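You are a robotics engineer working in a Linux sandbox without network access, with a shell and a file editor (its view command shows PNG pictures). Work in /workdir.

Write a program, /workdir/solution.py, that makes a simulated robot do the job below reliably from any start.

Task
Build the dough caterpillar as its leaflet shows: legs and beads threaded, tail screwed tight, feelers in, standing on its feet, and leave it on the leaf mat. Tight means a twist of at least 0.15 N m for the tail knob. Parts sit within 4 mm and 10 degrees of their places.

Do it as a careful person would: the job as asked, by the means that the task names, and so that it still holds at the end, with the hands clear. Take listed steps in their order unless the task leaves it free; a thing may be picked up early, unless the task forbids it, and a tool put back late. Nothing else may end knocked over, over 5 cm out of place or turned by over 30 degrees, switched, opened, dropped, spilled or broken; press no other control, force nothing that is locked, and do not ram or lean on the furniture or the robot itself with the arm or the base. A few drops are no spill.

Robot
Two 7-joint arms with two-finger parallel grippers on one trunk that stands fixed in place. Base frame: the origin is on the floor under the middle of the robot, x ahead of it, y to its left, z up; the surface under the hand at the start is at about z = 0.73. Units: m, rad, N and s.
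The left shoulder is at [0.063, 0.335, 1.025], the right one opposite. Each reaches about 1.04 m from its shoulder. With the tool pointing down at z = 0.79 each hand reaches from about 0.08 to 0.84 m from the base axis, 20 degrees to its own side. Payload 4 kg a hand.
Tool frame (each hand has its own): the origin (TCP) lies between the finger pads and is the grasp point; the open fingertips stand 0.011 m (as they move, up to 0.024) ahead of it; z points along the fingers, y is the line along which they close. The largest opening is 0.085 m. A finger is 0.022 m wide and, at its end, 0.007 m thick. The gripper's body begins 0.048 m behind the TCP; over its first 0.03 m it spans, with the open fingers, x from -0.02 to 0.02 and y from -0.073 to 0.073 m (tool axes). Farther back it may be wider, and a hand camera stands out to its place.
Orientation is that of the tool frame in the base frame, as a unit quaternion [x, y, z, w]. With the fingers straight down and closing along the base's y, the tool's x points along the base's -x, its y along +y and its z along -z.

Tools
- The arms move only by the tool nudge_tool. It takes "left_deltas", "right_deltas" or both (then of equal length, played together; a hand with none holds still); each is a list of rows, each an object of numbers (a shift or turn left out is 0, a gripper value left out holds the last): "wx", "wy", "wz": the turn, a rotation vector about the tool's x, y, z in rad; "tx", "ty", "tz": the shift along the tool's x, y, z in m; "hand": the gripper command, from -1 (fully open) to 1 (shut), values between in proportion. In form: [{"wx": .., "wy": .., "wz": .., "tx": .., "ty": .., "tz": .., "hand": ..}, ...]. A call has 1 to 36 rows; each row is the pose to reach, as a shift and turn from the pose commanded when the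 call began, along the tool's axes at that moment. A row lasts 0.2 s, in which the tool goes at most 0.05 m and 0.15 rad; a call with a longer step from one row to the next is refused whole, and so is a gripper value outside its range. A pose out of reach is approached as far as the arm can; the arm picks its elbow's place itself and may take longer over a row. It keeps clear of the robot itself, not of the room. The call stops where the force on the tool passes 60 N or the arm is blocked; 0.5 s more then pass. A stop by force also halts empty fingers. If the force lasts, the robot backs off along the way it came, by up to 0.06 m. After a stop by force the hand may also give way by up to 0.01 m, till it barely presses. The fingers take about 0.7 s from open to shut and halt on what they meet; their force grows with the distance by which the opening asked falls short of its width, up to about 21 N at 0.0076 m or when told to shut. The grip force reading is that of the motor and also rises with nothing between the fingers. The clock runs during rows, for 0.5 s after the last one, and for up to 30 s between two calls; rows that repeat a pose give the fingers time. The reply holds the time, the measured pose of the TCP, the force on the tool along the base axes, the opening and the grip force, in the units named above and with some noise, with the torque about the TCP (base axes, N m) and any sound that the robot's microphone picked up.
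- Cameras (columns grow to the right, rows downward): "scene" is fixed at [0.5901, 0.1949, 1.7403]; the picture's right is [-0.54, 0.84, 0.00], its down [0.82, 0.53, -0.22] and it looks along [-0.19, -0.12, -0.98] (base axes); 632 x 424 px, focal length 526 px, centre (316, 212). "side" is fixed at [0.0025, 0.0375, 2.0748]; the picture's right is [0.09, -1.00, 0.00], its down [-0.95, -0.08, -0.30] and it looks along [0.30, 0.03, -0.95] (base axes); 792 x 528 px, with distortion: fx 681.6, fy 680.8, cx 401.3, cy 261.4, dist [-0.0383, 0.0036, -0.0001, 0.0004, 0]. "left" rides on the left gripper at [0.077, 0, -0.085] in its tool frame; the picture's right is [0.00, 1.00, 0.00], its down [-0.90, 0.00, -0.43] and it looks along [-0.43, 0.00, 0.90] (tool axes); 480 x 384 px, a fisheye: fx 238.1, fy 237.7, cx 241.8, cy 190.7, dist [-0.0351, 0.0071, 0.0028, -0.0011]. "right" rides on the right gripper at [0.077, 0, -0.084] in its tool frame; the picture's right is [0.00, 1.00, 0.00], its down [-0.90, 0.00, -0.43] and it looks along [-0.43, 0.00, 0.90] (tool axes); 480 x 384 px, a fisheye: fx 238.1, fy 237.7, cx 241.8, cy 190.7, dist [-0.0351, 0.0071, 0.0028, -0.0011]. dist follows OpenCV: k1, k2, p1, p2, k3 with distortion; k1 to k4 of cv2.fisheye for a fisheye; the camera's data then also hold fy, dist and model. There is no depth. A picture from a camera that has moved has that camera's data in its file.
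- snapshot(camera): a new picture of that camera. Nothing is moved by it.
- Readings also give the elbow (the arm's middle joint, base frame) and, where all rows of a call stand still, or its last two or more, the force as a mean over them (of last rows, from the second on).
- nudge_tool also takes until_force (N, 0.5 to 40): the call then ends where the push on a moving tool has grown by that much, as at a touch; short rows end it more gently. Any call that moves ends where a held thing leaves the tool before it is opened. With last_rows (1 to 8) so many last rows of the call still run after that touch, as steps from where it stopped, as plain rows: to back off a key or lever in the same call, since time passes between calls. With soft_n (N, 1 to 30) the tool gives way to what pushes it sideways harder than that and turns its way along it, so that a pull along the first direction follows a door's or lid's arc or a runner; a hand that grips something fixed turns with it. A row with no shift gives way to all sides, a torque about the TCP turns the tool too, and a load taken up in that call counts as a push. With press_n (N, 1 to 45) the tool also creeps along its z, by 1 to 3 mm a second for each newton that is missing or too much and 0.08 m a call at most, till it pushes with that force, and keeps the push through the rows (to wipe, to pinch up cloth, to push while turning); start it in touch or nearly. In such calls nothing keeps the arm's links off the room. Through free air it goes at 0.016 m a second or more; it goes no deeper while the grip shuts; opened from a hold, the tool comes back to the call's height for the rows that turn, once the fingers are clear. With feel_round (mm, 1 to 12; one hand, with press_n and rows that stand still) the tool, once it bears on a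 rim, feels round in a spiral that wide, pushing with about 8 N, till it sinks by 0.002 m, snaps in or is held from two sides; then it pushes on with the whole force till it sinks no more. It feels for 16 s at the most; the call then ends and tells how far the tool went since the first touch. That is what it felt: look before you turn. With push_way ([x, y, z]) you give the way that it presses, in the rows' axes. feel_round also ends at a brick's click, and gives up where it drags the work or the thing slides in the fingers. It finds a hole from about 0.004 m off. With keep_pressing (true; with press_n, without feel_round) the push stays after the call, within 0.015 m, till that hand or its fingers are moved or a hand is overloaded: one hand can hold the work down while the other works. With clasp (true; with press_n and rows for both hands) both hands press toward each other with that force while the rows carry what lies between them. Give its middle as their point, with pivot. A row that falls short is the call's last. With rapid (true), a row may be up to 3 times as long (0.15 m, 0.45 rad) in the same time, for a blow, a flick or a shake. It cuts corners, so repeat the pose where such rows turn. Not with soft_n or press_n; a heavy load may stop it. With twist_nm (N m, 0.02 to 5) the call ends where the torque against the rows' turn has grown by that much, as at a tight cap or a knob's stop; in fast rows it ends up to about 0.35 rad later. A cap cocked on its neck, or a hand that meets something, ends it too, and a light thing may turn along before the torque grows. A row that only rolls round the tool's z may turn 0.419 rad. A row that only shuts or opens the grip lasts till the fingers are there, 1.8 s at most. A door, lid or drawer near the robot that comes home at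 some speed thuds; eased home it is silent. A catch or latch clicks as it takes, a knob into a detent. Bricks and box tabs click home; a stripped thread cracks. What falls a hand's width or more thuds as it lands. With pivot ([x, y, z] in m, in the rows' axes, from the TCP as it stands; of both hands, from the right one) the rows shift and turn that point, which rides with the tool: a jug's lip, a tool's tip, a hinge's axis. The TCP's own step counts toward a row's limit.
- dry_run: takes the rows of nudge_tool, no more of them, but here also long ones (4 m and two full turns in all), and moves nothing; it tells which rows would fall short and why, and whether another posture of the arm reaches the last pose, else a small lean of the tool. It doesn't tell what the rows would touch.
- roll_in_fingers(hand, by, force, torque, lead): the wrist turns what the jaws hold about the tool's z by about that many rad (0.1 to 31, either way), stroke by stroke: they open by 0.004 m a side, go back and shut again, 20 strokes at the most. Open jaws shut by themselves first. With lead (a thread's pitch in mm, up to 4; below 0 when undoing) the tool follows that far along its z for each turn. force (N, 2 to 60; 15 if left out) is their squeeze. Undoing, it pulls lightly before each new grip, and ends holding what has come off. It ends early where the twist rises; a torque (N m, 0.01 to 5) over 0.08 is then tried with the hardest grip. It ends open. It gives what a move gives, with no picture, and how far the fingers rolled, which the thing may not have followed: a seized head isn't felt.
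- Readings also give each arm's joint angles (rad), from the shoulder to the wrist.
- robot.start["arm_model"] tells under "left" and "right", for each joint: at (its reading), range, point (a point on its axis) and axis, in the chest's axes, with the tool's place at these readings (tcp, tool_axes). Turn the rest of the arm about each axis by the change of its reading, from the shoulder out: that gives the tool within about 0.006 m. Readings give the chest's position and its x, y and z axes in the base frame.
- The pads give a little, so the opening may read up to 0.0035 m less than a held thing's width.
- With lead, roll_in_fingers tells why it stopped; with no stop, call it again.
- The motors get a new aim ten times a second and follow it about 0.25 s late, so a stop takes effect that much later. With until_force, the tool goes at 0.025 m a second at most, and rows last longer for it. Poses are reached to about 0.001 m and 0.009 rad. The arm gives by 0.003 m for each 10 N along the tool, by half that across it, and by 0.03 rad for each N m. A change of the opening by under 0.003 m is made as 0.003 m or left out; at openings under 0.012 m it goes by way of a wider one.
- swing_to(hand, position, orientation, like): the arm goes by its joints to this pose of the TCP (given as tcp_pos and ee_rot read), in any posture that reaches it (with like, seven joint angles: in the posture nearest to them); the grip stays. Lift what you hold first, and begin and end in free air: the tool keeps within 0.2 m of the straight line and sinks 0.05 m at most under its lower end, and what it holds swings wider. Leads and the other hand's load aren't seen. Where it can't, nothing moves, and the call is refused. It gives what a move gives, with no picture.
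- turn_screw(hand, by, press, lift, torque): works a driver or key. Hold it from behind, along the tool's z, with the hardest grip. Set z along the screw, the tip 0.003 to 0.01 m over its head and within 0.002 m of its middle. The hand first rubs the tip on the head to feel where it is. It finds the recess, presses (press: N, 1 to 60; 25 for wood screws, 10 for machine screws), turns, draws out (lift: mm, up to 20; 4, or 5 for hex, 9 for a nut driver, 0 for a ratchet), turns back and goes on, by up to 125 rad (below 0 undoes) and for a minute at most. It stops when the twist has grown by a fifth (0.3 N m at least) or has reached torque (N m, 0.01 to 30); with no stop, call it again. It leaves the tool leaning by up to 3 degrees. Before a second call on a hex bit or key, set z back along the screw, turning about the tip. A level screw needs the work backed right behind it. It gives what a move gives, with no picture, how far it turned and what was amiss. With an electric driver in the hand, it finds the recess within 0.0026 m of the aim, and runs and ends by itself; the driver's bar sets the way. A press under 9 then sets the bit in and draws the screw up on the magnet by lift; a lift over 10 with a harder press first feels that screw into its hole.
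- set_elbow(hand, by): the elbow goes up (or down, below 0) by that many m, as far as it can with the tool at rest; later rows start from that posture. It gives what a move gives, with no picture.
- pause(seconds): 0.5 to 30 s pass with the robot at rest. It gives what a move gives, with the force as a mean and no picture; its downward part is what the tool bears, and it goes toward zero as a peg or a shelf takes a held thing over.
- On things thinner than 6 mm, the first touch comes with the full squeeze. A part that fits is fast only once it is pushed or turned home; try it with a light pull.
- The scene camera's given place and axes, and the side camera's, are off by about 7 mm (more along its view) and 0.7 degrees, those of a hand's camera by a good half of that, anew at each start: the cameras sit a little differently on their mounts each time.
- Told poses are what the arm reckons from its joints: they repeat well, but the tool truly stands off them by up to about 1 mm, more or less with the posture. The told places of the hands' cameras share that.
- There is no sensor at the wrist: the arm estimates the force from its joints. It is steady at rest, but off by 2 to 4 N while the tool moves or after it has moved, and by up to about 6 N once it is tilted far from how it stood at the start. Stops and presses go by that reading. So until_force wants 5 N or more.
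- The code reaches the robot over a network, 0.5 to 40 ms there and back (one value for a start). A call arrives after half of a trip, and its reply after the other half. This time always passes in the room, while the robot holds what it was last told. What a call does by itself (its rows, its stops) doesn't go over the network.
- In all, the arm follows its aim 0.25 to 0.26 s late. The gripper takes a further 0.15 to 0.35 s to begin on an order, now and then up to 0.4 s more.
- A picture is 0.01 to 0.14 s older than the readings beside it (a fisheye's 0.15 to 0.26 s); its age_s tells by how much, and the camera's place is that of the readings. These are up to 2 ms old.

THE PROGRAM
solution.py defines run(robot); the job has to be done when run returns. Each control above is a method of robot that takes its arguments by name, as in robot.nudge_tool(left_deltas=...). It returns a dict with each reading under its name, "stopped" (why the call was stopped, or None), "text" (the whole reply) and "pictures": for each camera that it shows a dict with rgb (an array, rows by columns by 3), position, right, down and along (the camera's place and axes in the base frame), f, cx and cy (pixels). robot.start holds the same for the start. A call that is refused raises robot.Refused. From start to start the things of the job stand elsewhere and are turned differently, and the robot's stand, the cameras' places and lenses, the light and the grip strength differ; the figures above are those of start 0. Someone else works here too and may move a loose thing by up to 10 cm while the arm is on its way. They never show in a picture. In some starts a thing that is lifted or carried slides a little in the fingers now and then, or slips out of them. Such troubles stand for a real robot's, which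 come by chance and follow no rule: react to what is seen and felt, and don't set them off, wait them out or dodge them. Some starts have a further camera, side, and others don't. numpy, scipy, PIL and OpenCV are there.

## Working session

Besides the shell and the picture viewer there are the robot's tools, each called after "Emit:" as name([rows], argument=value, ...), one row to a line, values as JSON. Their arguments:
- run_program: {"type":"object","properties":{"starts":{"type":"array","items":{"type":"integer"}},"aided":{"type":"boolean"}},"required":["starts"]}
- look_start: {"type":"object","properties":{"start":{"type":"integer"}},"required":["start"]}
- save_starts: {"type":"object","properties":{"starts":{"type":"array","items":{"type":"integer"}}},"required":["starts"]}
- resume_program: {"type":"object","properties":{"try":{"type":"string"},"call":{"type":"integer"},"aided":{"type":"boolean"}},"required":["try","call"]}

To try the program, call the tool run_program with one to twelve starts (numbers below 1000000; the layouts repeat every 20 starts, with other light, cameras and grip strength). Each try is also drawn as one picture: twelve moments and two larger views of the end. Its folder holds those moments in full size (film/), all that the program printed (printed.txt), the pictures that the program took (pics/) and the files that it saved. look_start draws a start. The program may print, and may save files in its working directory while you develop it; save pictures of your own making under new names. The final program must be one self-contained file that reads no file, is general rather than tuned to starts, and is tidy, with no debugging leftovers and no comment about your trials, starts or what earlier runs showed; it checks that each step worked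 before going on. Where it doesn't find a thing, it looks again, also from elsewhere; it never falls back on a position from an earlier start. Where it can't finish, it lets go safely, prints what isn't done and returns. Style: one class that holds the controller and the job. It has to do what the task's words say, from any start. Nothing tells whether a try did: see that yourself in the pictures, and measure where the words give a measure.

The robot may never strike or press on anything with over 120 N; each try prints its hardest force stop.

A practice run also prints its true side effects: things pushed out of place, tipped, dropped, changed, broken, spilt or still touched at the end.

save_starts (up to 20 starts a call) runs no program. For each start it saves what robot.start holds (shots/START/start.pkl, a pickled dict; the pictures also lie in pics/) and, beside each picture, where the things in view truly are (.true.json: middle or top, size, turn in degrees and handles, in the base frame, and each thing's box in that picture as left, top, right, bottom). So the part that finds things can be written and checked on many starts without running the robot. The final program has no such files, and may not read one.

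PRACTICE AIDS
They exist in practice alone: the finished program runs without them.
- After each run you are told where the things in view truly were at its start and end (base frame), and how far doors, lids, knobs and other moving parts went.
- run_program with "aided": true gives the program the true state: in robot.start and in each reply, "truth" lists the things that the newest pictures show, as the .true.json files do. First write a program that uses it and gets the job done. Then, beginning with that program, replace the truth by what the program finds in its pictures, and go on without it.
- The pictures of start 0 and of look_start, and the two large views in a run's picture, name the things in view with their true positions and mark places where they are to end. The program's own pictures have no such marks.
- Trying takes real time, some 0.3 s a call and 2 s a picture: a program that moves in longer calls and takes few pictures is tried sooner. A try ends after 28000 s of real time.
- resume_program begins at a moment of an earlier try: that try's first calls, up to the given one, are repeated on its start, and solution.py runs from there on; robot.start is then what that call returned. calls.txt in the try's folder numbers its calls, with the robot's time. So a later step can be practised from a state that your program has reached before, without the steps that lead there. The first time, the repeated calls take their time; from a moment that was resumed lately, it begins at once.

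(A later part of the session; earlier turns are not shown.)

```bash
cd /workdir && cat src/e_arms.py src/f_control.py
```

```text
# ------------------------------------------------------------------ the arms

JOINT_MARGINS = np.array([0.4, 0.3, 0.4, 0.25, 0.4, 0.25, 0.45])


def arm_model(start, hand):
    model, chest = start["arm_model"][hand], np.array(start["chest position"])
    turn = Rotation.from_matrix(np.transpose(model["tool_axes"])).as_rotvec()
    return Record(at=np.array(model["at"]), limits=np.transpose(model["range"]),
                  points=chest + model["point"], axes=unit(np.array(model["axis"])),
                  tool=frame(chest + model["tcp"], turn))


def forward(arm, joints):
    """For rows of joint angles: the tool's pose, and each axis as a point and a direction."""
    links = frame(arm.points, (joints - arm.at)[..., None] * arm.axes) @ frame(-arm.points)
    for joint in range(1, 7):
        links[:, joint] = links[:, joint - 1] @ links[:, joint]
    return (links[:, -1] @ arm.tool, apply(links, arm.points[:, None])[:, :, 0],
            (links[..., :3, :3] @ arm.axes[..., None])[..., 0])


def follow(arm, joints, goals, steps=20):
    """Foresees straight moves from rows of joint angles to as many goals.

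    Each move swings about the vertical by the way round that suits the arm better. Its strain
    is 0 for an arm at ease and 1 at a joint's limit.
    """
    count = len(joints)
    joints, goals = np.r_[joints, joints], np.r_[goals, goals]
    start = forward(arm, joints)[0]
    swing = wrap(heading_of(goals) - heading_of(start))
    swing[count:] -= np.copysign(2 * np.pi, swing[count:])
    strain, tools, bones = np.zeros(2 * count), [], []
    for share in np.minimum(np.arange(1, steps + 3) / steps, 1):
        tool, points, axes = forward(arm, joints)
        wanted = between(start, goals, swing, share)
        error = np.c_[origin(wanted) - origin(tool), turn_of(wanted @ inv(tool))]
        slopes = np.concatenate([np.cross(axes, origin(tool)[:, None] - points), axes], axis=2)
        damped = slopes.swapaxes(1, 2) @ slopes + 1e-4 * np.eye(6)
        joints = joints + (slopes @ np.linalg.solve(damped, error[..., None]))[..., 0]
        room = np.minimum(joints - arm.limits[0], arm.limits[1] - joints)
        straight_elbow, straight_wrist = 1.5 - joints[:, 3] / 0.4, 0.6 - abs(joints[:, 5]) / 0.6
        strain = np.max([strain, (1 - room / JOINT_MARGINS).max(axis=1), straight_elbow,
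                         straight_wrist], axis=0)
        tools.append(wanted)
        bones.append(points[:, 3:6])
    strain += norm(error[:, :3], axis=1) / 0.01
    effort = strain + 0.05 * abs(swing)
    rows = np.arange(count) + count * (effort[count:] + 0.2 < effort[:count])
    return Record(joints=joints[rows], swing=swing[rows], strain=strain[rows],
                  tools=np.stack(tools, axis=1)[rows], bones=np.stack(bones, axis=1)[rows])


def hand_balls(opening):
    """Balls that fill the hand from its fingertips to the wrist: x, y, z and radius."""
    half = opening / 2 / MM
    sides = [(x, half + 4, z, 6) for x in (-6, 6) for z in (17, 3)] + [
        (0, half + 8, -12, 12), (0, half + 14, -35, 18), (0, 50, -60, 24), (78, 8, -102, 27)]
    middle = [(0, 0, -72, 24), (-36, 0, -100, 26), (45, 0, -110, 25), (0, 0, -120, 42),
              (0, 0, -170, 45), (0, 0, -220, 48), (0, 0, -265, 50)]
    return np.r_[sides, np.multiply(sides, (1, -1, 1, 1)), middle] * MM


def foresee(arm, joints, route, opening, obstacles, taken=None):
    """The joint angles after rows of routes, and a cost for their strain and their nearness.

    taken are the poses of the things that the routes are to pick up, which are no obstacles.
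    """
    balls = hand_balls(opening)
    radii = np.r_[balls[:, 3], 0.06, 0.055, 0.055]
    strain, cost, gaps = 0, 0, np.full((len(obstacles), len(joints)), np.inf)
    for goals in route:
        move = follow(arm, joints, goals)
        joints, strain = move.joints, np.maximum(strain, move.strain)
        cost += 0.06 * abs(move.swing) + norm(origin(goals) - origin(move.tools[:, 0]), axis=1)
        centres = np.concatenate([apply(move.tools, balls[:, :3]), move.bones], axis=2)
        for gap, each in zip(gaps, obstacles):
            outside = np.maximum(each.low - centres, centres - each.high)
            beside, beyond = norm(np.maximum(outside[..., :2], 0), axis=-1), outside[..., 2]
            beside += np.minimum(outside[..., :2].max(axis=-1), 0) - each.radius
            distance = (np.hypot(np.maximum(beside, 0), np.maximum(beyond, 0))
                        + np.minimum(np.maximum(beside, beyond), 0))
            np.minimum(gap, (distance - radii).min(axis=(1, 2)), out=gap)
    for gap, each in zip(gaps, obstacles):
        other = taken is None or norm(origin(taken)[:, :2] - each.low[:2], axis=1) > each.radius
        cost += other * each.weight * 3 * np.maximum(1 - gap / 0.015, 0) ** 2
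    return joints, cost + 4 * strain ** 2


# ------------------------------------------------------------------ the controller and the job

WIDE = 0.085                           # the fingers' greatest opening
CLEAR = 1.06                           # a height of the tool at which it passes over the rod
SIDE = 0.49                            # how far to the side the arms may reach
HOVER, LIFT = 0.12, 0.075              # over a grasp: for a look, and for carrying
LEAN = 40 * DEG                        # at this lean the rod passes between the hand's parts
ROD_ROOM = 45 * MM                     # how much of the rod fits under the palm of an upright hand
# Where each hand rests and watches the table, and from where else it may look: x, y, heading.
LOOKOUTS = {"left": [(0.47, 0.32, -90), (0.55, 0.25, -180), (0.42, 0.22, 0)],
            "right": [(0.47, -0.17, 90), (0.55, -0.25, 180), (0.42, -0.10, 0)]}
REST_POSTURE = (0.4, 0.25, 0.5, 1.4, -0.1, 1.5, -1.5)
# Shifts in mm and turns in degrees with which a hole is felt for.
PROBES = [(0, 0, 0), (0, 0, 0), (1.5, 0, 0), (-1.5, 0, 0), (0, 1.5, 3), (0, -1.5, -3),
          (3, 0, -3), (-3, 0, 3)]
SPOT = (-0.045, 0.06)                  # where the head stands, from the middle of the mat
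SETBACKS = 12                          # after so many the job is given up


def other(hand):
    return HANDS[1 - HANDS.index(hand)]


def overhead(pose):
    """The tool with its fingers down, high over a pose."""
    return aim(origin(at_height(pose, CLEAR)), heading_of(pose))


def grip_on(point, reach, lean=0.0):
    """A tool pose that has the point so many mm ahead of the TCP."""
    return aim(point, 0, lean) @ frame((0, 0, -reach * MM))


class Builder:
    """Controls both arms and builds the caterpillar."""

    def __init__(self, robot):
        self.robot, self.readings = robot, robot.start
        self.arms = {hand: arm_model(robot.start, hand) for hand in HANDS}
        self.aims = {hand: self.tool(hand) for hand in HANDS}   # the poses last commanded
        self.resting = set()
        self.mounts = {}               # each hand's camera in the frame of its tool
        self.views = []                # of the last survey
        self.mat = None
        self.body = None               # the head's pose
        self.squared = False           # whether the head's turn about the rod is known
        self.count = 0                 # the parts on the rod
        self.tight = False
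        self.feelers = []              # the holes that have theirs

    # -------------------------------------------------------------- moving

    def tool(self, hand):
        turn = Rotation.from_quat(self.readings[f"{hand}_ee_rot"]).as_rotvec()
        return frame(self.readings[f"{hand}_tcp_pos"], turn)

    def joints(self, hand):
        return np.array([self.readings[f"{hand}_joint angles"]])

    def opening(self, hand):
        return self.readings[f"{hand}_gripper_width"]

    def call(self, name, **arguments):
        try:
            self.readings = getattr(self.robot, name)(**arguments)
        except self.robot.Refused as refusal:
            raise RuntimeError(f"{name} was refused: {refusal}") from refusal

    def play(self, hand, steps, **options):
        """Runs rows of shifts and turns; tells whether they ended at a touch that was felt for."""
        rows = [dict(zip(("tx", "ty", "tz", "wx", "wy", "wz"), map(float, step))) for step in steps]
        self.resting.discard(hand)
        self.call("nudge_tool", **{f"{hand}_deltas": rows}, **options)
        wanted, tool = self.aims[hand] @ frame(steps[-1][:3], steps[-1][3:]), self.tool(hand)
        stopped = self.readings["stopped"]
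        if not stopped and norm(origin(wanted) - origin(tool)) < 8 * MM:
            loaded = options or self.opening(hand) < WIDE - 5 * MM
            self.aims[hand] = between(wanted, tool, 0, 0 if loaded else 0.3)
            return False
        self.aims[hand] = tool
        if stopped and "as much as was asked" in stopped:
            return True
        raise RuntimeError(stopped or f"the {hand} hand fell short")

    def move(self, hand, *goals, speed=0.2, spin=0.7, **options):
        """Takes the tool through the goals in straight lines; tells whether it felt a touch."""
        pose, joints, path = self.aims[hand], self.joints(hand), []
        for goal in goals:
            foreseen = follow(self.arms[hand], joints, goal[None])
            swing = foreseen.swing[0]
            length, angle = difference(pose @ frame(turn=swing * pose[2, :3]), goal)
            rows = int(max(length / speed, (abs(swing) + angle) / spin) / 0.2) + 1
            path += [between(pose, goal, swing, (row + 1) / rows) for row in range(rows)]
            pose, joints = goal, foreseen.joints
        while path:
            ahead = inv(self.aims[hand]) @ np.array(path[:36])
            steps = np.c_[origin(ahead), turn_of(ahead)]
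            count = np.argmax(np.r_[norm(steps[:, 3:], axis=1) > 2.8, True])
            if self.play(hand, steps[:count], **options):
                return True
            path = path[count:]
        return False

    def travel(self, hand, goal):
        self.move(hand, overhead(self.aims[hand]), overhead(goal), goal)

    def ease_in(self, hand, goal):
        """The last stretch to a grasp, on which nothing should be met."""
        if self.move(hand, goal, until_force=10):
            raise RuntimeError(f"the {hand} hand met something on its way to a grasp")

    def grip(self, hand, opening):
        self.call("nudge_tool", **{f"{hand}_deltas": [{"hand": 1 - 2 * opening / WIDE}]})

    def let_go(self, hand, opening, lift):
        self.grip(hand, opening)
        self.move(hand, moved(self.aims[hand], lift * UP), speed=0.1)

    def go_to_lookout(self, hand, number=0):
        x, y, heading = LOOKOUTS[hand][number]
        goal = aim((x, y, CLEAR + 0.05), heading * DEG)
        self.move(hand, overhead(self.aims[hand]), goal)
        self.grip(hand, WIDE)
        if number == 0:
            if abs(self.joints(hand) - REST_POSTURE).max() > 0.7:
                quaternion = Rotation.from_matrix(goal[:3, :3]).as_quat()
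                self.call("swing_to", hand=hand, position=origin(goal).tolist(),
                          orientation=quaternion.tolist(), like=list(REST_POSTURE))
                self.aims[hand] = goal
            self.resting.add(hand)

    def rest(self):
        for hand in HANDS:
            if hand not in self.resting:
                self.go_to_lookout(hand)

    # -------------------------------------------------------------- looking

    def look(self, hand):
        self.call("pause", seconds=0.5)
        picture = self.robot.snapshot(camera=hand)["pictures"][hand]
        return make_view(picture, self.tool(hand), self.opening(hand), self.mounts.get(hand))

    def calibrate(self, hand):
        """Finds how the hand's camera truly sits."""
        for number in range(len(LOOKOUTS[hand])):
            if number:
                self.go_to_lookout(hand, number)
            mount, score = find_mount(self.look(hand))
            if score > 0.35:
                self.mounts[hand] = mount
                return
        raise RuntimeError(f"the {hand} camera doesn't show its gripper clearly")

    def search(self, name, finder):
        """What a finder makes of the survey, with more views from elsewhere if need be."""
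        found = finder(self.views)
        for number, hand in product((1, 2), HANDS):
            if not found:
                self.go_to_lookout(hand, number)
                self.views.append(self.look(hand))
                self.go_to_lookout(hand)
                found = finder(self.views)
        if not found:
            raise RuntimeError(f"no {name} is to be seen")
        return found

    def survey(self):
        """Looks the table over and notes how far the work has got."""
        self.rest()
        for hand in HANDS:
            if hand not in self.mounts:
                self.calibrate(hand)
                self.rest()
        self.views = [self.look(hand) for hand in HANDS]
        if self.mat is None:
            self.mat = self.search("mat", find_mat)[0]
        expected = [] if self.body is None else [self.body]
        body = self.search("head", lambda views: find_body(views, self.count, expected))[0]
        if not expected or apart(body, self.body) > 10 * MM:
            self.body, self.squared = body, False
        if not stands(body):
            self.body = body
            self.feelers = [hole for hole in range(2)
                            if is_there(self.views[:2], PARTS["feeler"], self.feeler_place(hole))]
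        elif self.count < len(ORDER):
            part, place = PARTS[ORDER[self.count]], body @ PLACES[self.count]
            lifts = np.arange(0, ROD_TIP - TOPS[self.count], 6 * MM)
            self.count += any(is_there(self.views[:2], part, moved(place, lift * UP))
                              for lift in lifts)

    def work_shape(self):
        """All that is put together so far, as it stands."""
        return posed(body_shape(self.count), self.body) + [
            each for hole in self.feelers for each in posed(FEELER, self.feeler_place(hole))]

    def loose(self, views):
        shape = self.work_shape()
        return [hiding(view, shape) for view in views]

    def feeler_place(self, hole):
        mouth = apply(self.body, HOLES)[hole]
        return upright(mouth + (STICK - HOLE_DEPTH) * UP, heading_of(self.body) + np.pi / 2)

    # -------------------------------------------------------------- taking and carrying

    def surroundings(self, hand):
        """What a hand has to keep clear of, but for the work itself."""
        x, y, _ = origin(self.mat)
        # The leaflet leans back somewhere behind the mat; its side edges aren't known.
        leaflet = [obstacle((x + 0.125 + 0.7 * z, 2), (y - 0.3, y + 0.28),
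                            (0, TABLE + z + 0.065), weight=0.03) for z in (0, 0.065, 0.13, 0.2)]
        return (find_obstacles(self.loose(self.views)) + leaflet
                + [obstacle((0, 1), (SIDE, 2), (0, 2)),
                   obstacle(*origin(self.aims[other(hand)])[:2], (CLEAR + 0.04, 2), 0.1)]
                + [obstacle(*origin(self.feeler_place(hole))[:2], (0, LYING + 0.066), 7.5 * MM)
                   for hole in self.feelers])

    def work_obstacles(self):
        (x, y, z), tail = apply(self.body, np.outer((0, TOPS[-1]), UP))
        if not stands(self.body):
            return [obstacle((x, tail[0]), (y, tail[1]), (0, z + 0.027), 0.03)]
        return [obstacle(x, y, (0, z + TOPS[self.count]), 0.04),
                obstacle(x, y, (0, z + ROD_TIP), 0.015)]

    def plan(self, part, poses, grips, ends, depth):
        """The easiest way to take one of the loose parts and bring it to one of the ends.

        grips are tool poses in the part's frame, each with a cost; depth is how far the part
        is lowered from the end.
        """
        takes = [(pose @ same, grip, cost) for pose, same, (grip, cost)
                 in product(poses, part.symmetries, grips)
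                 if (pose @ same @ grip)[2, 2] < -0.55 and abs((pose @ same @ grip)[2, 1]) < 0.1]
        parts, grips, costs = (np.array(column) for column in zip(*takes))
        plans = []
        for hand in HANDS:
            arm, around, grasps = self.arms[hand], self.surroundings(hand), parts @ grips
            everything = around + self.work_obstacles()
            joints, reach = foresee(arm, self.joints(hand).repeat(len(parts), axis=0),
                                    [overhead(grasps), moved(grasps, HOVER * UP), grasps],
                                    part.opening, everything, parts)
            take, end, high = np.array(list(product(np.argsort(costs + reach)[:12],
                                                    range(len(ends)), (0, 1)))).T
            over = ends[end] @ grips[take]
            lifted = at_height(grasps[take], np.where(high, CLEAR, grasps[take, 2, 3] + LIFT))
            away = (origin(lifted) - origin(over)) * (1, 1, 0)
            beside = moved(over, unit(away) * np.minimum(norm(away, axis=1), 0.13)[:, None])
            route = [lifted, at_height(beside, lifted[:, 2, 3]), beside]
            joints, carry = foresee(arm, joints[take], route, part.gripped, everything, parts[take])
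            _, lower = foresee(arm, joints, [over, moved(over, -depth * UP)], part.gripped, around,
                               parts[take])
            total = (costs + reach)[take] + carry + lower + 0.5 * high
            best = np.argmin(total)
            plans.append(Record(cost=total[best], hand=hand, part=part, pose=parts[take[best]],
                                grip=grips[take[best]], end=ends[end[best]],
                                route=[poses[best] for poses in route]))
        return min(plans, key=lambda plan: plan.cost)

    def fetch(self, kind, poses, grips, ends, depth):
        """Picks up one of the loose parts, in a way that suits the ends. Returns the load."""
        part = PARTS[kind]
        for _ in range(3):
            load = self.plan(part, poses, grips, ends, depth)
            hand = load.hand
            if other(hand) not in self.resting:
                self.go_to_lookout(other(hand))
            self.travel(hand, moved(load.pose @ load.grip, HOVER * UP))
            self.grip(hand, part.opening)
            views = self.loose([self.look(hand)])
            poses = find_parts(views, kind)
            if not poses:
                raise RuntimeError(f"the {kind} is no longer where it was")
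            for pose in poses:
                same = min(pose @ part.symmetries, key=lambda each: difference(each, load.pose)[1])
                if np.all(difference(same, load.pose) < np.array([15 * MM, 20 * DEG])):
                    load.pose = placed(load.pose, origin(same)) if stands(same) else same
                    return self.pick_up(load, views)
        raise RuntimeError(f"the {kind} isn't found the same twice")

    def pick_up(self, load, views):
        hand, part = load.hand, load.part
        turn = 0.1 if part.round and abs(load.pose[2, 2]) > 0.7 else 8
        load.pose, _ = fit(views, part.shape, load.pose, (2, 2, 0.5, 0.1, 0.1, turn))
        self.move(hand, moved(load.pose @ load.grip, 0.04 * UP))
        self.ease_in(hand, load.pose @ load.grip)
        views += self.loose([self.look(hand)])
        load.pose, _ = fit(views, part.shape, load.pose, (2, 2, 1, 0.1, 0.1, turn / 2), (4, 3, 2, 2))
        if cover(views[-1], posed(part.shape, load.pose), part.colour) < 0.4:
            raise RuntimeError("the part isn't between the fingers")
        self.move(hand, load.pose @ load.grip, speed=0.02)
        self.grip(hand, part.squeeze)
        load.held = placed(inv(load.grip), origin(inv(self.tool(hand)) @ load.pose) * (1, 0, 1))
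        self.check_grip(load)
        return load

    def holds(self, load):
        return load.part.gripped < self.opening(load.hand) < load.part.gripped + 8 * MM

    def check_grip(self, load):
        if not self.holds(load):
            raise RuntimeError(f"the {load.hand} hand doesn't hold its part")

    def look_at_load(self, load):
        """Notes how the part sits in the fingers; returns the view of all else."""
        self.check_grip(load)
        view = self.look(load.hand)
        shape, near = load.part.shape, [from_tool(view)]
        steady, score = fit(near, shape, load.held, (0.2, 0.2, 0.2, 0.3, 0.5, 0.3), (3, 2, 2))
        slid, better = clearest(fit(near, shape, load.held @ frame(turn=pitch * load.held[1, :3]),
                                    (3, 0.5, 3, 1, 6, 1), (12, 8, 5, 3, 2, 2))
                                for pitch in np.array([0, -8, 8, -16, 16]) * DEG)
        load.held = slid if better > score + 0.08 else steady
        return hiding(view, posed(shape, view.tool @ load.held))

    def look_from_both_sides(self, load):
        """Two views from beside the load's end, the first from the side that the hand is on."""
        over = load.end @ inv(load.held)
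        side = np.copysign(0.05, (inv(over) @ self.aims[load.hand])[1, 3])
        views = []
        for shift in (side, -side):
            self.move(load.hand, load.end @ inv(load.held) @ frame((0, shift, 0)), speed=0.1)
            views.append(self.look_at_load(load))
        return views

    def deliver(self, load, placing):
        """Carries the load to its end and places it; where that fails, it is put back."""
        try:
            self.move(load.hand, *load.route, speed=0.15)
            self.check_grip(load)
            placing(load)
        except RuntimeError:
            if self.holds(load):
                tool = self.aims[load.hand]
                end = load.end @ load.grip
                near = apart(tool, end) < 0.08
                self.move(load.hand, *([at_height(tool, end[2, 3]), *load.route[:0:-1]] * near),
                          load.route[0], moved(load.pose @ inv(load.held), 0.015 * UP), speed=0.1)
                self.set_down(load, load.pose)
            raise

    def set_down(self, load, pose):
        self.move(load.hand, moved(pose @ inv(load.held), 0.5 * MM * UP), until_force=6)
        self.let_go(load.hand, load.part.opening, LIFT)
```

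```bash
cd /workdir && cat src/g_job.py; cat dev/lib.py; cat dev/mk.py; cat dev/d1.py; cat /tmp/t6.py
```

```text
    # -------------------------------------------------------------- the steps of the job

    def work_spot(self):
        """Where the head stands while the parts go on, the feet away from the robot."""
        return self.mat @ frame((*SPOT, HEAD_BACK))

    def find_tip(self, views, count):
        """The head's pose by which the tip of its rod is as the views show it."""
        tip = frame((0, 0, ROD_TIP))
        shape = rod(TOPS[count] / MM + 2, "pale" if ORDER[count] == "knob" else "wood")
        seen, score = fit(views, posed(shape, inv(tip)), self.body @ tip, (3, 3, 1, 0.3, 0.3, 0.3))
        if score < 0.35:
            raise RuntimeError("the rod isn't where it was")
        return moved(self.body, origin(seen) - origin(self.body @ tip))

    def find_turn(self, hand):
        """Finds how the bare head is turned about its rod, by the holes for the feelers."""
        for heading in np.array([0, -70, 70]) * DEG:
            self.travel(hand, aim(origin(self.body) - 0.1 * toward(heading) + 0.12 * UP, heading,
                                  0.5 * LEAN))
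            view = self.look(hand)
            head, score = fit([view], HEAD[:1], self.body, (5, 5, 0.5, 0.1, 0.1, 0.1))
            if score < 0.5:
                raise RuntimeError("the head isn't where it was")
            seen = [upright(origin(head), heading + turn) for turn in np.arange(-50, 51, 5) * DEG]
            body, score = clearest(fit([view], HEAD[1:], guess, (0.3, 0.3, 0.5, 0.1, 0.1, 4), (4, 2, 2))
                                   for guess in seen)
            if score > 0.6:
                self.body = body
                return
        raise RuntimeError("the head's holes aren't to be seen")

    def set_head(self):
        """Takes the head by its rod and stands it on the work spot."""
        hand = "right"
        if not self.count:
            self.find_turn(hand)
        grip = aim((0, 0, ROD_TIP - 25 * MM), 0)
        over = moved(grip, 0.06 * UP)
        self.grip(hand, 0.04)
        views = []
        for side in (-0.05, 0.05):
            self.travel(hand, self.body @ over @ frame((0, side, 0)))
            views.append(self.look(hand))
        self.body = self.find_tip(views, self.count)
        self.move(hand, self.body @ over)
        self.ease_in(hand, self.body @ grip)
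        self.grip(hand, 0)
        if not 6 * MM < self.opening(hand) < 11 * MM:
            raise RuntimeError("the fingers missed the rod")
        self.shift_work(hand, self.work_spot() @ grip)
        self.body, self.squared = self.work_spot(), True
        self.let_go(hand, 0.04, 0.06)

    def shift_work(self, hand, goal):
        """Brings what stands on the mat elsewhere, just clear of it."""
        start = self.aims[hand]
        lift = 4 * MM * UP * (apart(start, goal) > 5 * MM)
        goal = at_height(goal, start[2, 3])
        self.move(hand, moved(start, lift), moved(goal, lift), speed=0.03, spin=0.4)
        self.move(hand, goal, speed=0.01)

    def over_the_rod(self, part):
        """The poses in which a part may be held ready over the rod."""
        above = self.body @ frame((0, 0, ROD_TIP + part.standing + 10 * MM))
        return above @ part.symmetries[:len(TURNS)]

    def feel_onto_rod(self, load, depth):
        """Finds the rod's tip and lowers the part until its underside is that far past it."""
        hand = load.hand
        self.body = self.find_tip(self.look_from_both_sides(load), self.count)
        tip = origin(self.body) + (ROD_TIP + load.part.standing) * UP
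        for x, y, turn in PROBES:
            spot = upright(tip + (load.end[:3, :3] @ (x, y, 0)) * MM,
                           heading_of(load.end) + turn * DEG)
            self.move(hand, moved(spot @ inv(load.held), 8 * MM * UP), speed=0.05)
            self.look_at_load(load)
            start = spot @ inv(load.held)
            self.move(hand, moved(start, 4 * MM * UP), speed=0.02)
            self.move(hand, moved(start, -depth * UP), speed=0.012, until_force=6)
            self.check_grip(load)
            if (self.tool(hand) @ load.held)[2, 3] < tip[2] - depth + 3 * MM:
                return
            self.move(hand, at_height(self.aims[hand], start[2, 3] + 8 * MM), speed=0.03)
        raise RuntimeError("the part doesn't go onto the rod")

    def thread(self):
        """Threads the next leg or bead."""
        kind, place = ORDER[self.count], (self.body @ PLACES[self.count])[2, 3]
        part, tip = PARTS[kind], self.body[2, 3] + ROD_TIP
        if kind == "leg":
            leaning = aim(np.array([-12, 0, 20.3]) * MM, 0, LEAN)
            straight = [aim(np.array([-7.5, 0, 19.5]) * MM, heading) for heading in (0, np.pi)]
        else:
            leaning, straight = grip_on((0, 0, 0), 12, LEAN), [grip_on((0, 0, 0), 12)]
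        drop = max(tip - ROD_ROOM - straight[0][2, 3] - place, 0)
        grips = [(leaning, 0.5)] + [(grip, 50 * drop) for grip in straight]

        def lower(load):
            hand = load.hand
            self.feel_onto_rod(load, 28 * MM)
            z = place + 1.5 * MM + (self.aims[hand][2, 3] - (self.aims[hand] @ load.held)[2, 3])
            if load.grip is not None and load.grip[2, 2] < -0.95:
                z = max(z, tip - ROD_ROOM)
            for _ in range(3):
                if not self.move(hand, at_height(self.aims[hand], z), until_force=8):
                    break
                if self.tool(hand)[2, 3] < z + 3 * MM:
                    break
            self.let_go(hand, part.gripped + 0.018, CLEAR - 0.02 - self.aims[hand][2, 3])

        poses = self.search(f"loose {kind}", lambda views: find_parts(self.loose(views), kind))
        ends = self.over_the_rod(part)
        self.deliver(self.fetch(kind, poses, grips, ends, ends[0, 2, 3] - place), lower)
import sys,glob,pickle,json,os,time
sys.path.insert(0,'/workdir/dev')
src=''.join(open(f).read() for f in sorted(glob.glob('/workdir/src/[a-y]_*.py')))
open('/workdir/job.py','w').write(src)
sys.path.insert(0,'/workdir')
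from job import *
import job
from snaps import sheet,snap
np.set_printoptions(precision=4,suppress=True,linewidth=200)
def tool_of(rd,h): return frame(rd[h+'_tcp_pos'],Rotation.from_quat(rd[h+'_ee_rot']).as_rotvec())
def start_view(s,h,mount=None):
    st=pickle.load(open(f'/workdir/shots/{s}/start.pkl','rb'))
    v=make_view(st['pictures'][h],tool_of(st,h),st[h+'_gripper_width'],mount); v.raw=st['pictures'][h]['rgb']
    return v,json.load(open(f'/workdir/shots/{s}/pics/000_{h}.true.json'))['things']
def snap_view(run,n,mounts=None):
    f=glob.glob(f'/workdir/runs/{run:03d}_*/snap_{n:03d}_*')[0]; h='left' if '_left_' in f else 'right'
    p,rd,tr=pickle.load(open(f,'rb'))
    v=make_view(p,tool_of(rd,h),rd[h+'_gripper_width'],mounts[h] if mounts else None); v.raw=p['rgb']; v.hand=h; v.tag=os.path.basename(f)[5:-4]
    return v,tr
def colour_at(v,C):
    px=project(v,np.array([C+[.016*np.cos(a),.016*np.sin(a),.012] for a in range(6)]))
    c=sample(v,px[None]); return max(('blue','orange','red'),key=lambda k:coloured(c,k).sum())
def true_pose(t):
    C=np.array(t.get('centre',t.get('top'))); a=t['yaw']*DEG; n=t['name']
    if n=='leaf mat': return upright(C,a+np.pi/2)
    if n=='leg piece': return upright(C-0.01*toward(a),a)
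    if n=='caterpillar head': return upright([*C[:2],0.753],a)
    if n=='feeler': return upright(C+0.0215*UP,a)
    return upright(C,a)
def true_shape(v,t):
    n=t['name']
    if n=='dough bead': return PARTS[colour_at(v,np.array(t['centre']))].shape
    return {'leg piece':LEG,'caterpillar head':body_shape(0),'feeler':FEELER,'tail knob':KNOB}.get(n)
def draw(v,shape,zoom=4,hidden=None,crop=True,size=None,reach=2,gamma=0.8):
    pts,px,nm,mx=outline(v,shape+v.blanks)
    im=(255*(v.raw/255.)**gamma).astype('u1')
    if not len(px): return im
    off,w=edges(v,px,nm,mx,reach)
    lo=np.maximum(px.min(0)-12,0).astype(int) if crop else np.array([0,0]); hi=(px.max(0)+12).astype(int) if crop else np.array([480,384])
    im=im[lo[1]:hi[1],lo[0]:hi[0]]
    if size: zoom=size/max(im.shape[:2])
    im=cv2.resize(im,None,fx=zoom,fy=zoom,interpolation=cv2.INTER_CUBIC)
    for p,o,k in zip(px,off,w):
        q=((p-lo+0.5)*zoom-0.5); cv2.circle(im,tuple(np.round(q*8).astype(int)),9,(0,255,0) if k>.5 and abs(o)<1 else (255,0,255),-1,cv2.LINE_AA,3)
    return im
def show(ims,cols=4,names=None,out='/workdir/v/a.png'): cv2.imwrite(out,sheet(ims,cols,names)[...,::-1])
def six(F): return np.r_[origin(F)/MM,turn_of(F)/DEG].round(2)
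def run_view(folder,n,mounts):
    f=glob.glob(f'/workdir/runs/{folder}/snap_{n:03d}_*')[0]; h='left' if '_left_' in f else 'right'
    p,rd,tr=pickle.load(open(f,'rb'))
    v=make_view(p,tool_of(rd,h),rd[h+'_gripper_width'],mounts[h]); v.raw=p['rgb']; v.hand=h; v.tag=os.path.basename(f)[5:-4]; v.rd=rd
    return v,tr
MOUNTS=pickle.load(open('/workdir/v/mounts2.pkl','rb'))
NAMES={'leg':'leg piece','knob':'tail knob','feeler':'feeler','blue':'dough bead','orange':'dough bead','red':'dough bead'}
def yaw_of(p): return np.arctan2(p[1,0],p[0,0])
import sys,glob
src=''.join(open(f).read() for f in sorted(glob.glob('/workdir/src/[a-y]_*.py')))
for f in sys.argv[1:]: src+='\n\n'+open(f).read()
open('/workdir/solution.py','w').write(src)
compile(src,'solution.py','exec')
import pickle,time
class Dev(Builder):
    n=0
    def look(self,hand,tag=''):
        self.call("pause", seconds=0.5)
        r=self.robot.snapshot(camera=hand); p=r['pictures'][hand]
        pickle.dump((p,{k:v for k,v in self.readings.items() if k!='pictures'},r.get('truth')),open(f'snap_{self.n:03d}_{hand}_{tag}.pkl','wb')); self.n+=1
        return make_view(p, self.tool(hand), self.opening(hand), self.mounts.get(hand))
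def run(robot):
    print('begin',time.strftime('%H:%M:%S'))
    b=Dev(robot)
    pickle.dump(robot.start,open('start.pkl','wb'))
    for h in HANDS: b.go_to_lookout(h); print(h,b.joints(h),b.readings[h+'_elbow'],b.readings['t'])
    for h in HANDS: b.look(h,'rest')
    r=robot.dry_run(left_deltas=[dict(tx=0.1),dict(tx=0.1,tz=0.2),dict(tx=0.9,tz=0.2)]); print(r)
    r=robot.dry_run(left_deltas=[dict(tx=0.1),dict(tx=0.1,tz=0.2)]); print(r)
    print('end',time.strftime('%H:%M:%S'))
exec(open('dev/lib.py').read())
def fake(s):
    st=pickle.load(open(f'shots/{s}/start.pkl','rb'))
    b=Builder(Record(start=st)); b.readings=dict(st)
    tr={}
    for f in glob.glob(f'shots/{s}/pics/*.true.json'):
        for t in json.load(open(f))['things']: tr[t['name'],tuple(t.get('centre',t.get('top',())))]=t
    tr=list(tr.values())
    for h in HANDS:
        x,y,hd=LOOKOUTS[h][0]; g=aim((x,y,1.11),hd*DEG); q=np.array([REST_POSTURE])
        for _ in range(2): q=follow(b.arms[h],q,g[None]).joints
        b.readings[h+'_joint angles']=q[0]; b.aims[h]=g
    b.mat=upright((0.535,0.04,MAT_TOP)); return b,tr
def colour(s,t):
    for h in HANDS:
        v,_=start_view(s,h,MOUNTS[s][h]); C=np.array(t['centre'])
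        px=project(v,np.array([C+[.016*np.cos(a),.016*np.sin(a),.012] for a in range(6)]))
        if in_picture(v,px).all():
            c=sample(v,px[None]); sc={k:coloured(c,k).sum() for k in('blue','orange','red')}
            if max(sc.values())>=3: return max(sc,key=sc.get)
if __name__=='__main__':
  YAW=float(sys.argv[1])*DEG; job.SPOT=(float(sys.argv[2]),float(sys.argv[3]))
  for s in range(20):
    b,tr=fake(s); b.body=b.work_spot()@upright((0,0,0),YAW)
    items=[]
    for t in tr:
        k={'leg piece':'leg','tail knob':'knob','feeler':'feeler'}.get(t['name']) or (colour(s,t) or '?' if t['name']=='dough bead' else None)
        if k: items.append([k,true_pose(t),np.array(t['centre'])])
    for it in items:
        if it[0]=='?':
            n={k:sum(i[0]==k for i in items) for k in('blue','orange','red')}
            it[0]=[k for k,m in(('orange',2),('blue',2),('red',1)) if n[k]<m][0]
    job.find_obstacles=lambda v:[obstacle(*c[:2],(0,TABLE+PARTS[k].standing+PARTS[k].lying),PARTS[k].radius) for k,p,c in items]
    out=[]; t0=time.time()
    for i in range(8):
        b.count=i
        class Stop(Exception): pass
        def fetch(kind,poses,grips,ends,depth):
            b.p=b.plan(PARTS[kind],poses,grips,ends,depth); raise Stop
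        b.fetch=fetch; b.search=lambda n,f:[p for k,p,c in items if k==ORDER[i]]
        try: b.thread()
        except Stop: pass
        p=b.p; items[:]=[it for it in items if apart(it[1],p.pose)>1e-4]
        out.append(f"{p.hand[0]}{'/' if p.grip[2,2]>-.95 else '|'}{'H' if p.route[0][2,3]>1 else ' '}{p.cost:4.1f}")
    print(s,'  '.join(out),round(time.time()-t0))
```

View /workdir/start0/pics/000_scene.png

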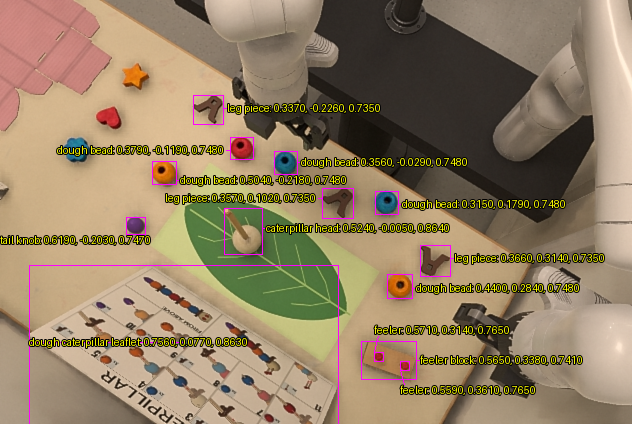

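```bash
cd /workdir && for f in ex10 ex11 ex12 ex13 ex14 ex15; do echo "#### $f"; cat dev/$f.py; done; cat dev/st0.py | cut -c1-300
```

```text
#### ex10
def run(robot):
    c=Ctl(robot); A=lambda h,l=0:aim(h*DEG,l*DEG); u=lambda a:along(a*DEG)
    h='right'; hd=np.array([0.501,0,0])
    K=np.array([0.619,-0.203,0.76]); R=A(-120)
    c.move(h,(K,R),speed=0.05); c.still(h,'knobpre'); c.hand(h,0); c.move(h,(K+0.05*UP,R),speed=0.1); c.still(h,'knobheld'); print(c.near(K))
    c.move(h,([0.52,-0.13,0.81],R),speed=0.1)
    L=A(0,50); G=hd+0.755*UP-0.008*L[:,2]
    c.hand('left',0.085)
    c.move('left',([0.36,0.12,0.95],A(90)),([0.36,0.08,0.93],A(0)),(G-0.08*u(0)+0.08*UP,L)); c.still('left','side')
    c.move('left',(G-0.06*u(0)+0.01*UP,L),speed=0.1); c.still('left','headnear')
    c.move('left',(G,L),speed=0.04,until_force=7); c.still('left','headpre'); c.hand('left',0); c.still('left','headheld'); print(c.near(hd,0.005))
    c.move(h,([0.51,-0.1,0.95],R),([0.503,-0.05,1.035],R),speed=0.1); c.still(h,'beside')
    t=c.thing('caterpillar head',hd); print(t); assert t['tilt']<3; hd=hd+2*(np.array([*t['centre'][:2],0])-hd)*(t['tilt']>0)
    c.move(h,(hd+1.033*UP,R),speed=0.05); c.still(h,'over'); print(c.thing('tail knob',hd))
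    c.move(h,(hd+1.015*UP,R),speed=0.01,until_force=5); c.still(h,'on'); print(c.thing('tail knob',hd),c.thing('caterpillar head',hd))
    for i in range(6):
        r=c.call('roll_in_fingers',hand=h,by=20,force=15,torque=0.2,lead=1.25); print(r['right_tcp_pos'],r['right_contact_force'],r['right_wrist_torque'],r['right_gripper_width'],extra(r)); c.still(h,'rolled'); print(c.thing('tail knob',hd),c.thing('caterpillar head',hd))
        if i>=3: break
    c.snap('scene')
#### ex11
def run(robot):
    c=Ctl(robot); A=lambda h,l=0:aim(h*DEG,l*DEG); u=lambda a:along(a*DEG)
    h='right'; hd=np.array([0.501,0,0])
    def rep(r,tag): print(tag,r['t'],r['right_tcp_pos'],'F',r['right_contact_force'],'T',r['right_wrist_torque'],r['left_wrist_torque'],r['right_gripper_width'],'J7',r['right_joint angles'][6],extra(r))
    def roll(a,step=0.4,tz=0,**k):
        n=int(np.ceil(abs(a)/step)); r=c.call('nudge_tool',right_deltas=[dict(wz=a*i/n,tz=tz*i/n) for i in range(1,n+1)],**k); rep(r,f'roll {a:.2f}'); return r
    def look(): c.still(h,'k'); k=c.thing('tail knob',hd); t=c.thing('caterpillar head',hd); print('      knob',k['centre'],k['yaw'],k['tilt'],'head',t['centre'],t['yaw'],t['tilt'])
    for i in range(12):
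        j=c.last['right_joint angles'][6]
        try: r=roll(j+2.4,tz=(j+2.4)*0.0002,twist_nm=0.15)
        except robot.Refused as e: print(e); r=roll(j+2.4,twist_nm=0.15)
        if i%3==0 or r['stopped']: look()
        if r['stopped']: break
        c.hand(h,0.042); roll(-4.8); c.hand(h,0)
    c.hand(h,0.042); roll(c.last['right_joint angles'][6]-2.0); c.hand(h,0); rep(c.call('pause',seconds=1),'rest')
    for i in range(14):
        roll(0.1 if i<8 else 0.25,step=0.05)
        if i%2: look()
#### ex12
def run(robot):
    c=Ctl(robot); A=lambda h,l=0:aim(h*DEG,l*DEG); u=lambda a:along(a*DEG)
    h='right'; hd=np.array([0.501,0,0])
    def rep(r,tag): print(tag,r['t'],r['right_tcp_pos'],'F',r['right_contact_force'],'T',r['right_wrist_torque'],'L',r['left_contact_force'],r['left_wrist_torque'],r['right_gripper_width'],'J7',r['right_joint angles'][6],extra(r))
    def roll(a,step=0.4,tz=0,**k):
        n=int(np.ceil(abs(a)/step)); r=c.call('nudge_tool',right_deltas=[dict(wz=a*i/n,tz=tz*i/n) for i in range(1,n+1)],**k); rep(r,f'roll {a:.2f}'); return r
    def look(): c.snap(h,'k'); k=c.thing('tail knob',hd); t=c.thing('caterpillar head',hd); print('      knob',k['centre'],k['yaw'],k['tilt'],'head',t['centre'],t['yaw'],t['tilt']); return k['yaw']
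    c.hand(h,0.04); roll(-2.5); c.hand(h,0)
    for i in range(5):
        roll(4.9,tz=0.001); look(); c.hand(h,0.04); roll(-4.9); c.hand(h,0)
    y=look(); still=0
    for k in range(2):
        for i in range(12):
            roll(0.4,step=0.2,tz=0.00008); y2=look(); still+=abs(wrap((y2-y)*DEG))<0.1; y=y2
            if still>=3: break
        c.hand(h,0.04); rep(c.last,'open')
        if still>=3: break
        roll(-4.8); c.hand(h,0)
#### ex13
def run(robot):
    c=Ctl(robot); A=lambda h,l=0:aim(h*DEG,l*DEG); u=lambda a:along(a*DEG)
    h='right'; hd=np.array([0.501,0,0])
    def rep(r,tag): print(tag,r['t'],r['right_tcp_pos'],'F',r['right_contact_force'],'T',r['right_wrist_torque'],'L',r['left_contact_force'],r['left_wrist_torque'],r['right_gripper_width'],'J7',r['right_joint angles'][6],extra(r))
    def look(cam=h): c.snap(cam,'k'); k=c.thing('tail knob',hd); t=c.thing('caterpillar head',hd); print('      knob',k['centre'],k['yaw'],k['tilt'],'head',t['centre'],t['yaw'],t['tilt'],t['foot_top_z']); return k['yaw']
    p=c.pose(h)[0]; L=c.pose('left'); c.move('left',(L[0]+[-0.07,0,0.02],None),(L[0]+[-0.1,0,0.15],None),([0.34,0.15,0.98],A(30)),([0.36,0.3,1.0],A(-180)),speed=0.15,spin=0.7); look()
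    S=np.array([0.48,0.10,1.0135])
    c.move(h,(p+0.004*UP,None),speed=0.02); rep(c.call('pause',seconds=0.5),'lifted'); look()
    c.move(h,(S+0.004*UP,A(-90)),speed=0.04,spin=0.5); look()
    def pose(th):
        hh=0.021*np.cos(th)+0.017*np.sin(th) if th<39*DEG else max(0.027,0.034*np.sin(th)-0.021*np.cos(th))
        P=np.array([S[0],S[1]-0.022*th-0.2435*np.sin(th),0.732+hh+0.2435*np.cos(th)])
        R=A(-90,-min(th/DEG,45)); return P-0.017*R[:,2],R
    for a,b in((0,20),(20,45),(45,60),(60,75),(75,90)):
        st=c.move(h,*[pose(t*DEG) for t in np.linspace(a,b,6)],speed=0.08,spin=0.3); rep(c.last,f'tilt {b}'); look()
        if st: return
    c.snap('scene')
    p=c.pose(h)[0]; c.move(h,(p+[0.0,0.07,0],None),speed=0.04); look()
    c.move('left',([0.48,0.14,0.88],A(-180))); c.still('left','top'); c.snap('side')
#### ex14
def run(robot):
    c=Ctl(robot); A=lambda h,l=0:aim(h*DEG,l*DEG); u=lambda a:along(a*DEG)
    h='right'; hd=np.array([0.501,0,0])
    def rep(r,tag):
        c.snap(h,'k'); k=c.thing('tail knob',hd); t=c.thing('caterpillar head',hd); b=max([x for x in c.truth if x['name']=='dough bead'],key=lambda x:x['centre'][2])
        k2=[x['yaw'] for x in r.get('truth',[]) if x['name']=='tail knob']
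        print(tag,'knob',k['yaw'],k2,k['centre'],'bead',b['yaw'],'head',t['yaw'],'| Tz',r['right_wrist_torque'][2],r['left_wrist_torque'][2],'F',r['right_contact_force'],r['left_contact_force'],r['right_gripper_width'],r['right_finger_force'],extra(r))
    def roll(a,step=0.4,tz=0,**k):
        n=int(np.ceil(abs(a)/step)); r=c.call('nudge_tool',right_deltas=[dict(wz=a*i/n,tz=tz*i/n) for i in range(1,n+1)],**k); rep(r,f'roll {a:.2f}'); return r
    roll(-2.1); c.hand(h,0)
    for i in range(24): roll(0.22)
    for i in range(20): roll(-0.22)
    for tq in (0.15,0.2,0.25):
        rep(c.call('roll_in_fingers',hand=h,by=6.0 if tq<0.16 else 1.5,force=30,torque=tq,lead=1.25),f'rif {tq}')
#### ex15
def run(robot):
    c=Ctl(robot); A=lambda h,l=0:aim(h*DEG,l*DEG)
    h='left'
    def rep(tag):
        r=c.call('pause',seconds=0.5); c.snap(h,tag.split()[0])
        f=c.thing('feeler',c.pose(h)[0]); t=c.thing('caterpillar head',np.array([.5,0])); 
        print(tag,r['left_tcp_pos'],'F',r['left_mean force'],'R',r['right_mean force'],r['left_gripper_width'],'feeler',f['centre'],f['tilt'],f['foot_top_z'],'head',t['centre'],t['foot_top_z'],extra(r))
    for k,(xy,hole) in enumerate([((0.571,0.314),(0.462,0.1355)),((0.559,0.361),(0.485,0.1362))]):
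        c.hand(h,0.035)
        R=A(-180+14+90) if k==0 else A(-180+14+90)
        c.move(h,([*xy,0.88],R)); rep('hover')
        c.move(h,([*xy,0.83],R)); rep('pre')
        c.exact(h,np.array([*xy,0.80]),R,speed=0.05); c.hand(h,0); rep('grip')
        c.move(h,([*xy,0.83],R),speed=0.03); rep('lift')
        c.move(h,([*xy,0.88],R),([*hole,0.88],A(-180))); rep('over')
        c.exact(h,np.array([*hole,0.862]),A(-180),speed=0.05); rep('near')
        offs=[(0,0)] if k==0 else [(0,0.003),(0,0.002),(0,0.001),(0,0)]
        for o in offs:
            p=np.array([hole[0]+o[0],hole[1]+o[1],0.860])
            c.exact(h,p,A(-180),speed=0.03)
            st=c.move(h,(p-0.012*UP,None),speed=0.01,until_force=5); rep(f'probe {o}')
            if not st: break
        for i in range(8):
            p=c.pose(h)[0]
            st=c.move(h,(p-0.003*UP,None),speed=0.01,until_force=12); rep(f'push {i}')
            if abs(c.last['left_mean force'][2])>15: break
        c.hand(h,0.035); p=c.pose(h)[0]; c.move(h,(p+0.05*UP,None),speed=0.05); rep('after')
    c.snap('scene')
ST={'arm_model': {'left': {'at': [0.53564, 0.40579, 1.04667, 1.54933, -0.355, 1.39085, -2.60211], 'range': [[-3.05433, 3.05433], [-2.19911, 2.19911], [-3.05433, 3.05433], [0.03491, 2.53073], [-3.05433, 3.05433], [-2.04204, 2.04204], [-3.05433, 3.05433]], 'point': [[0.06, 0.33, -0.1284], [0.0627, 0.3
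```

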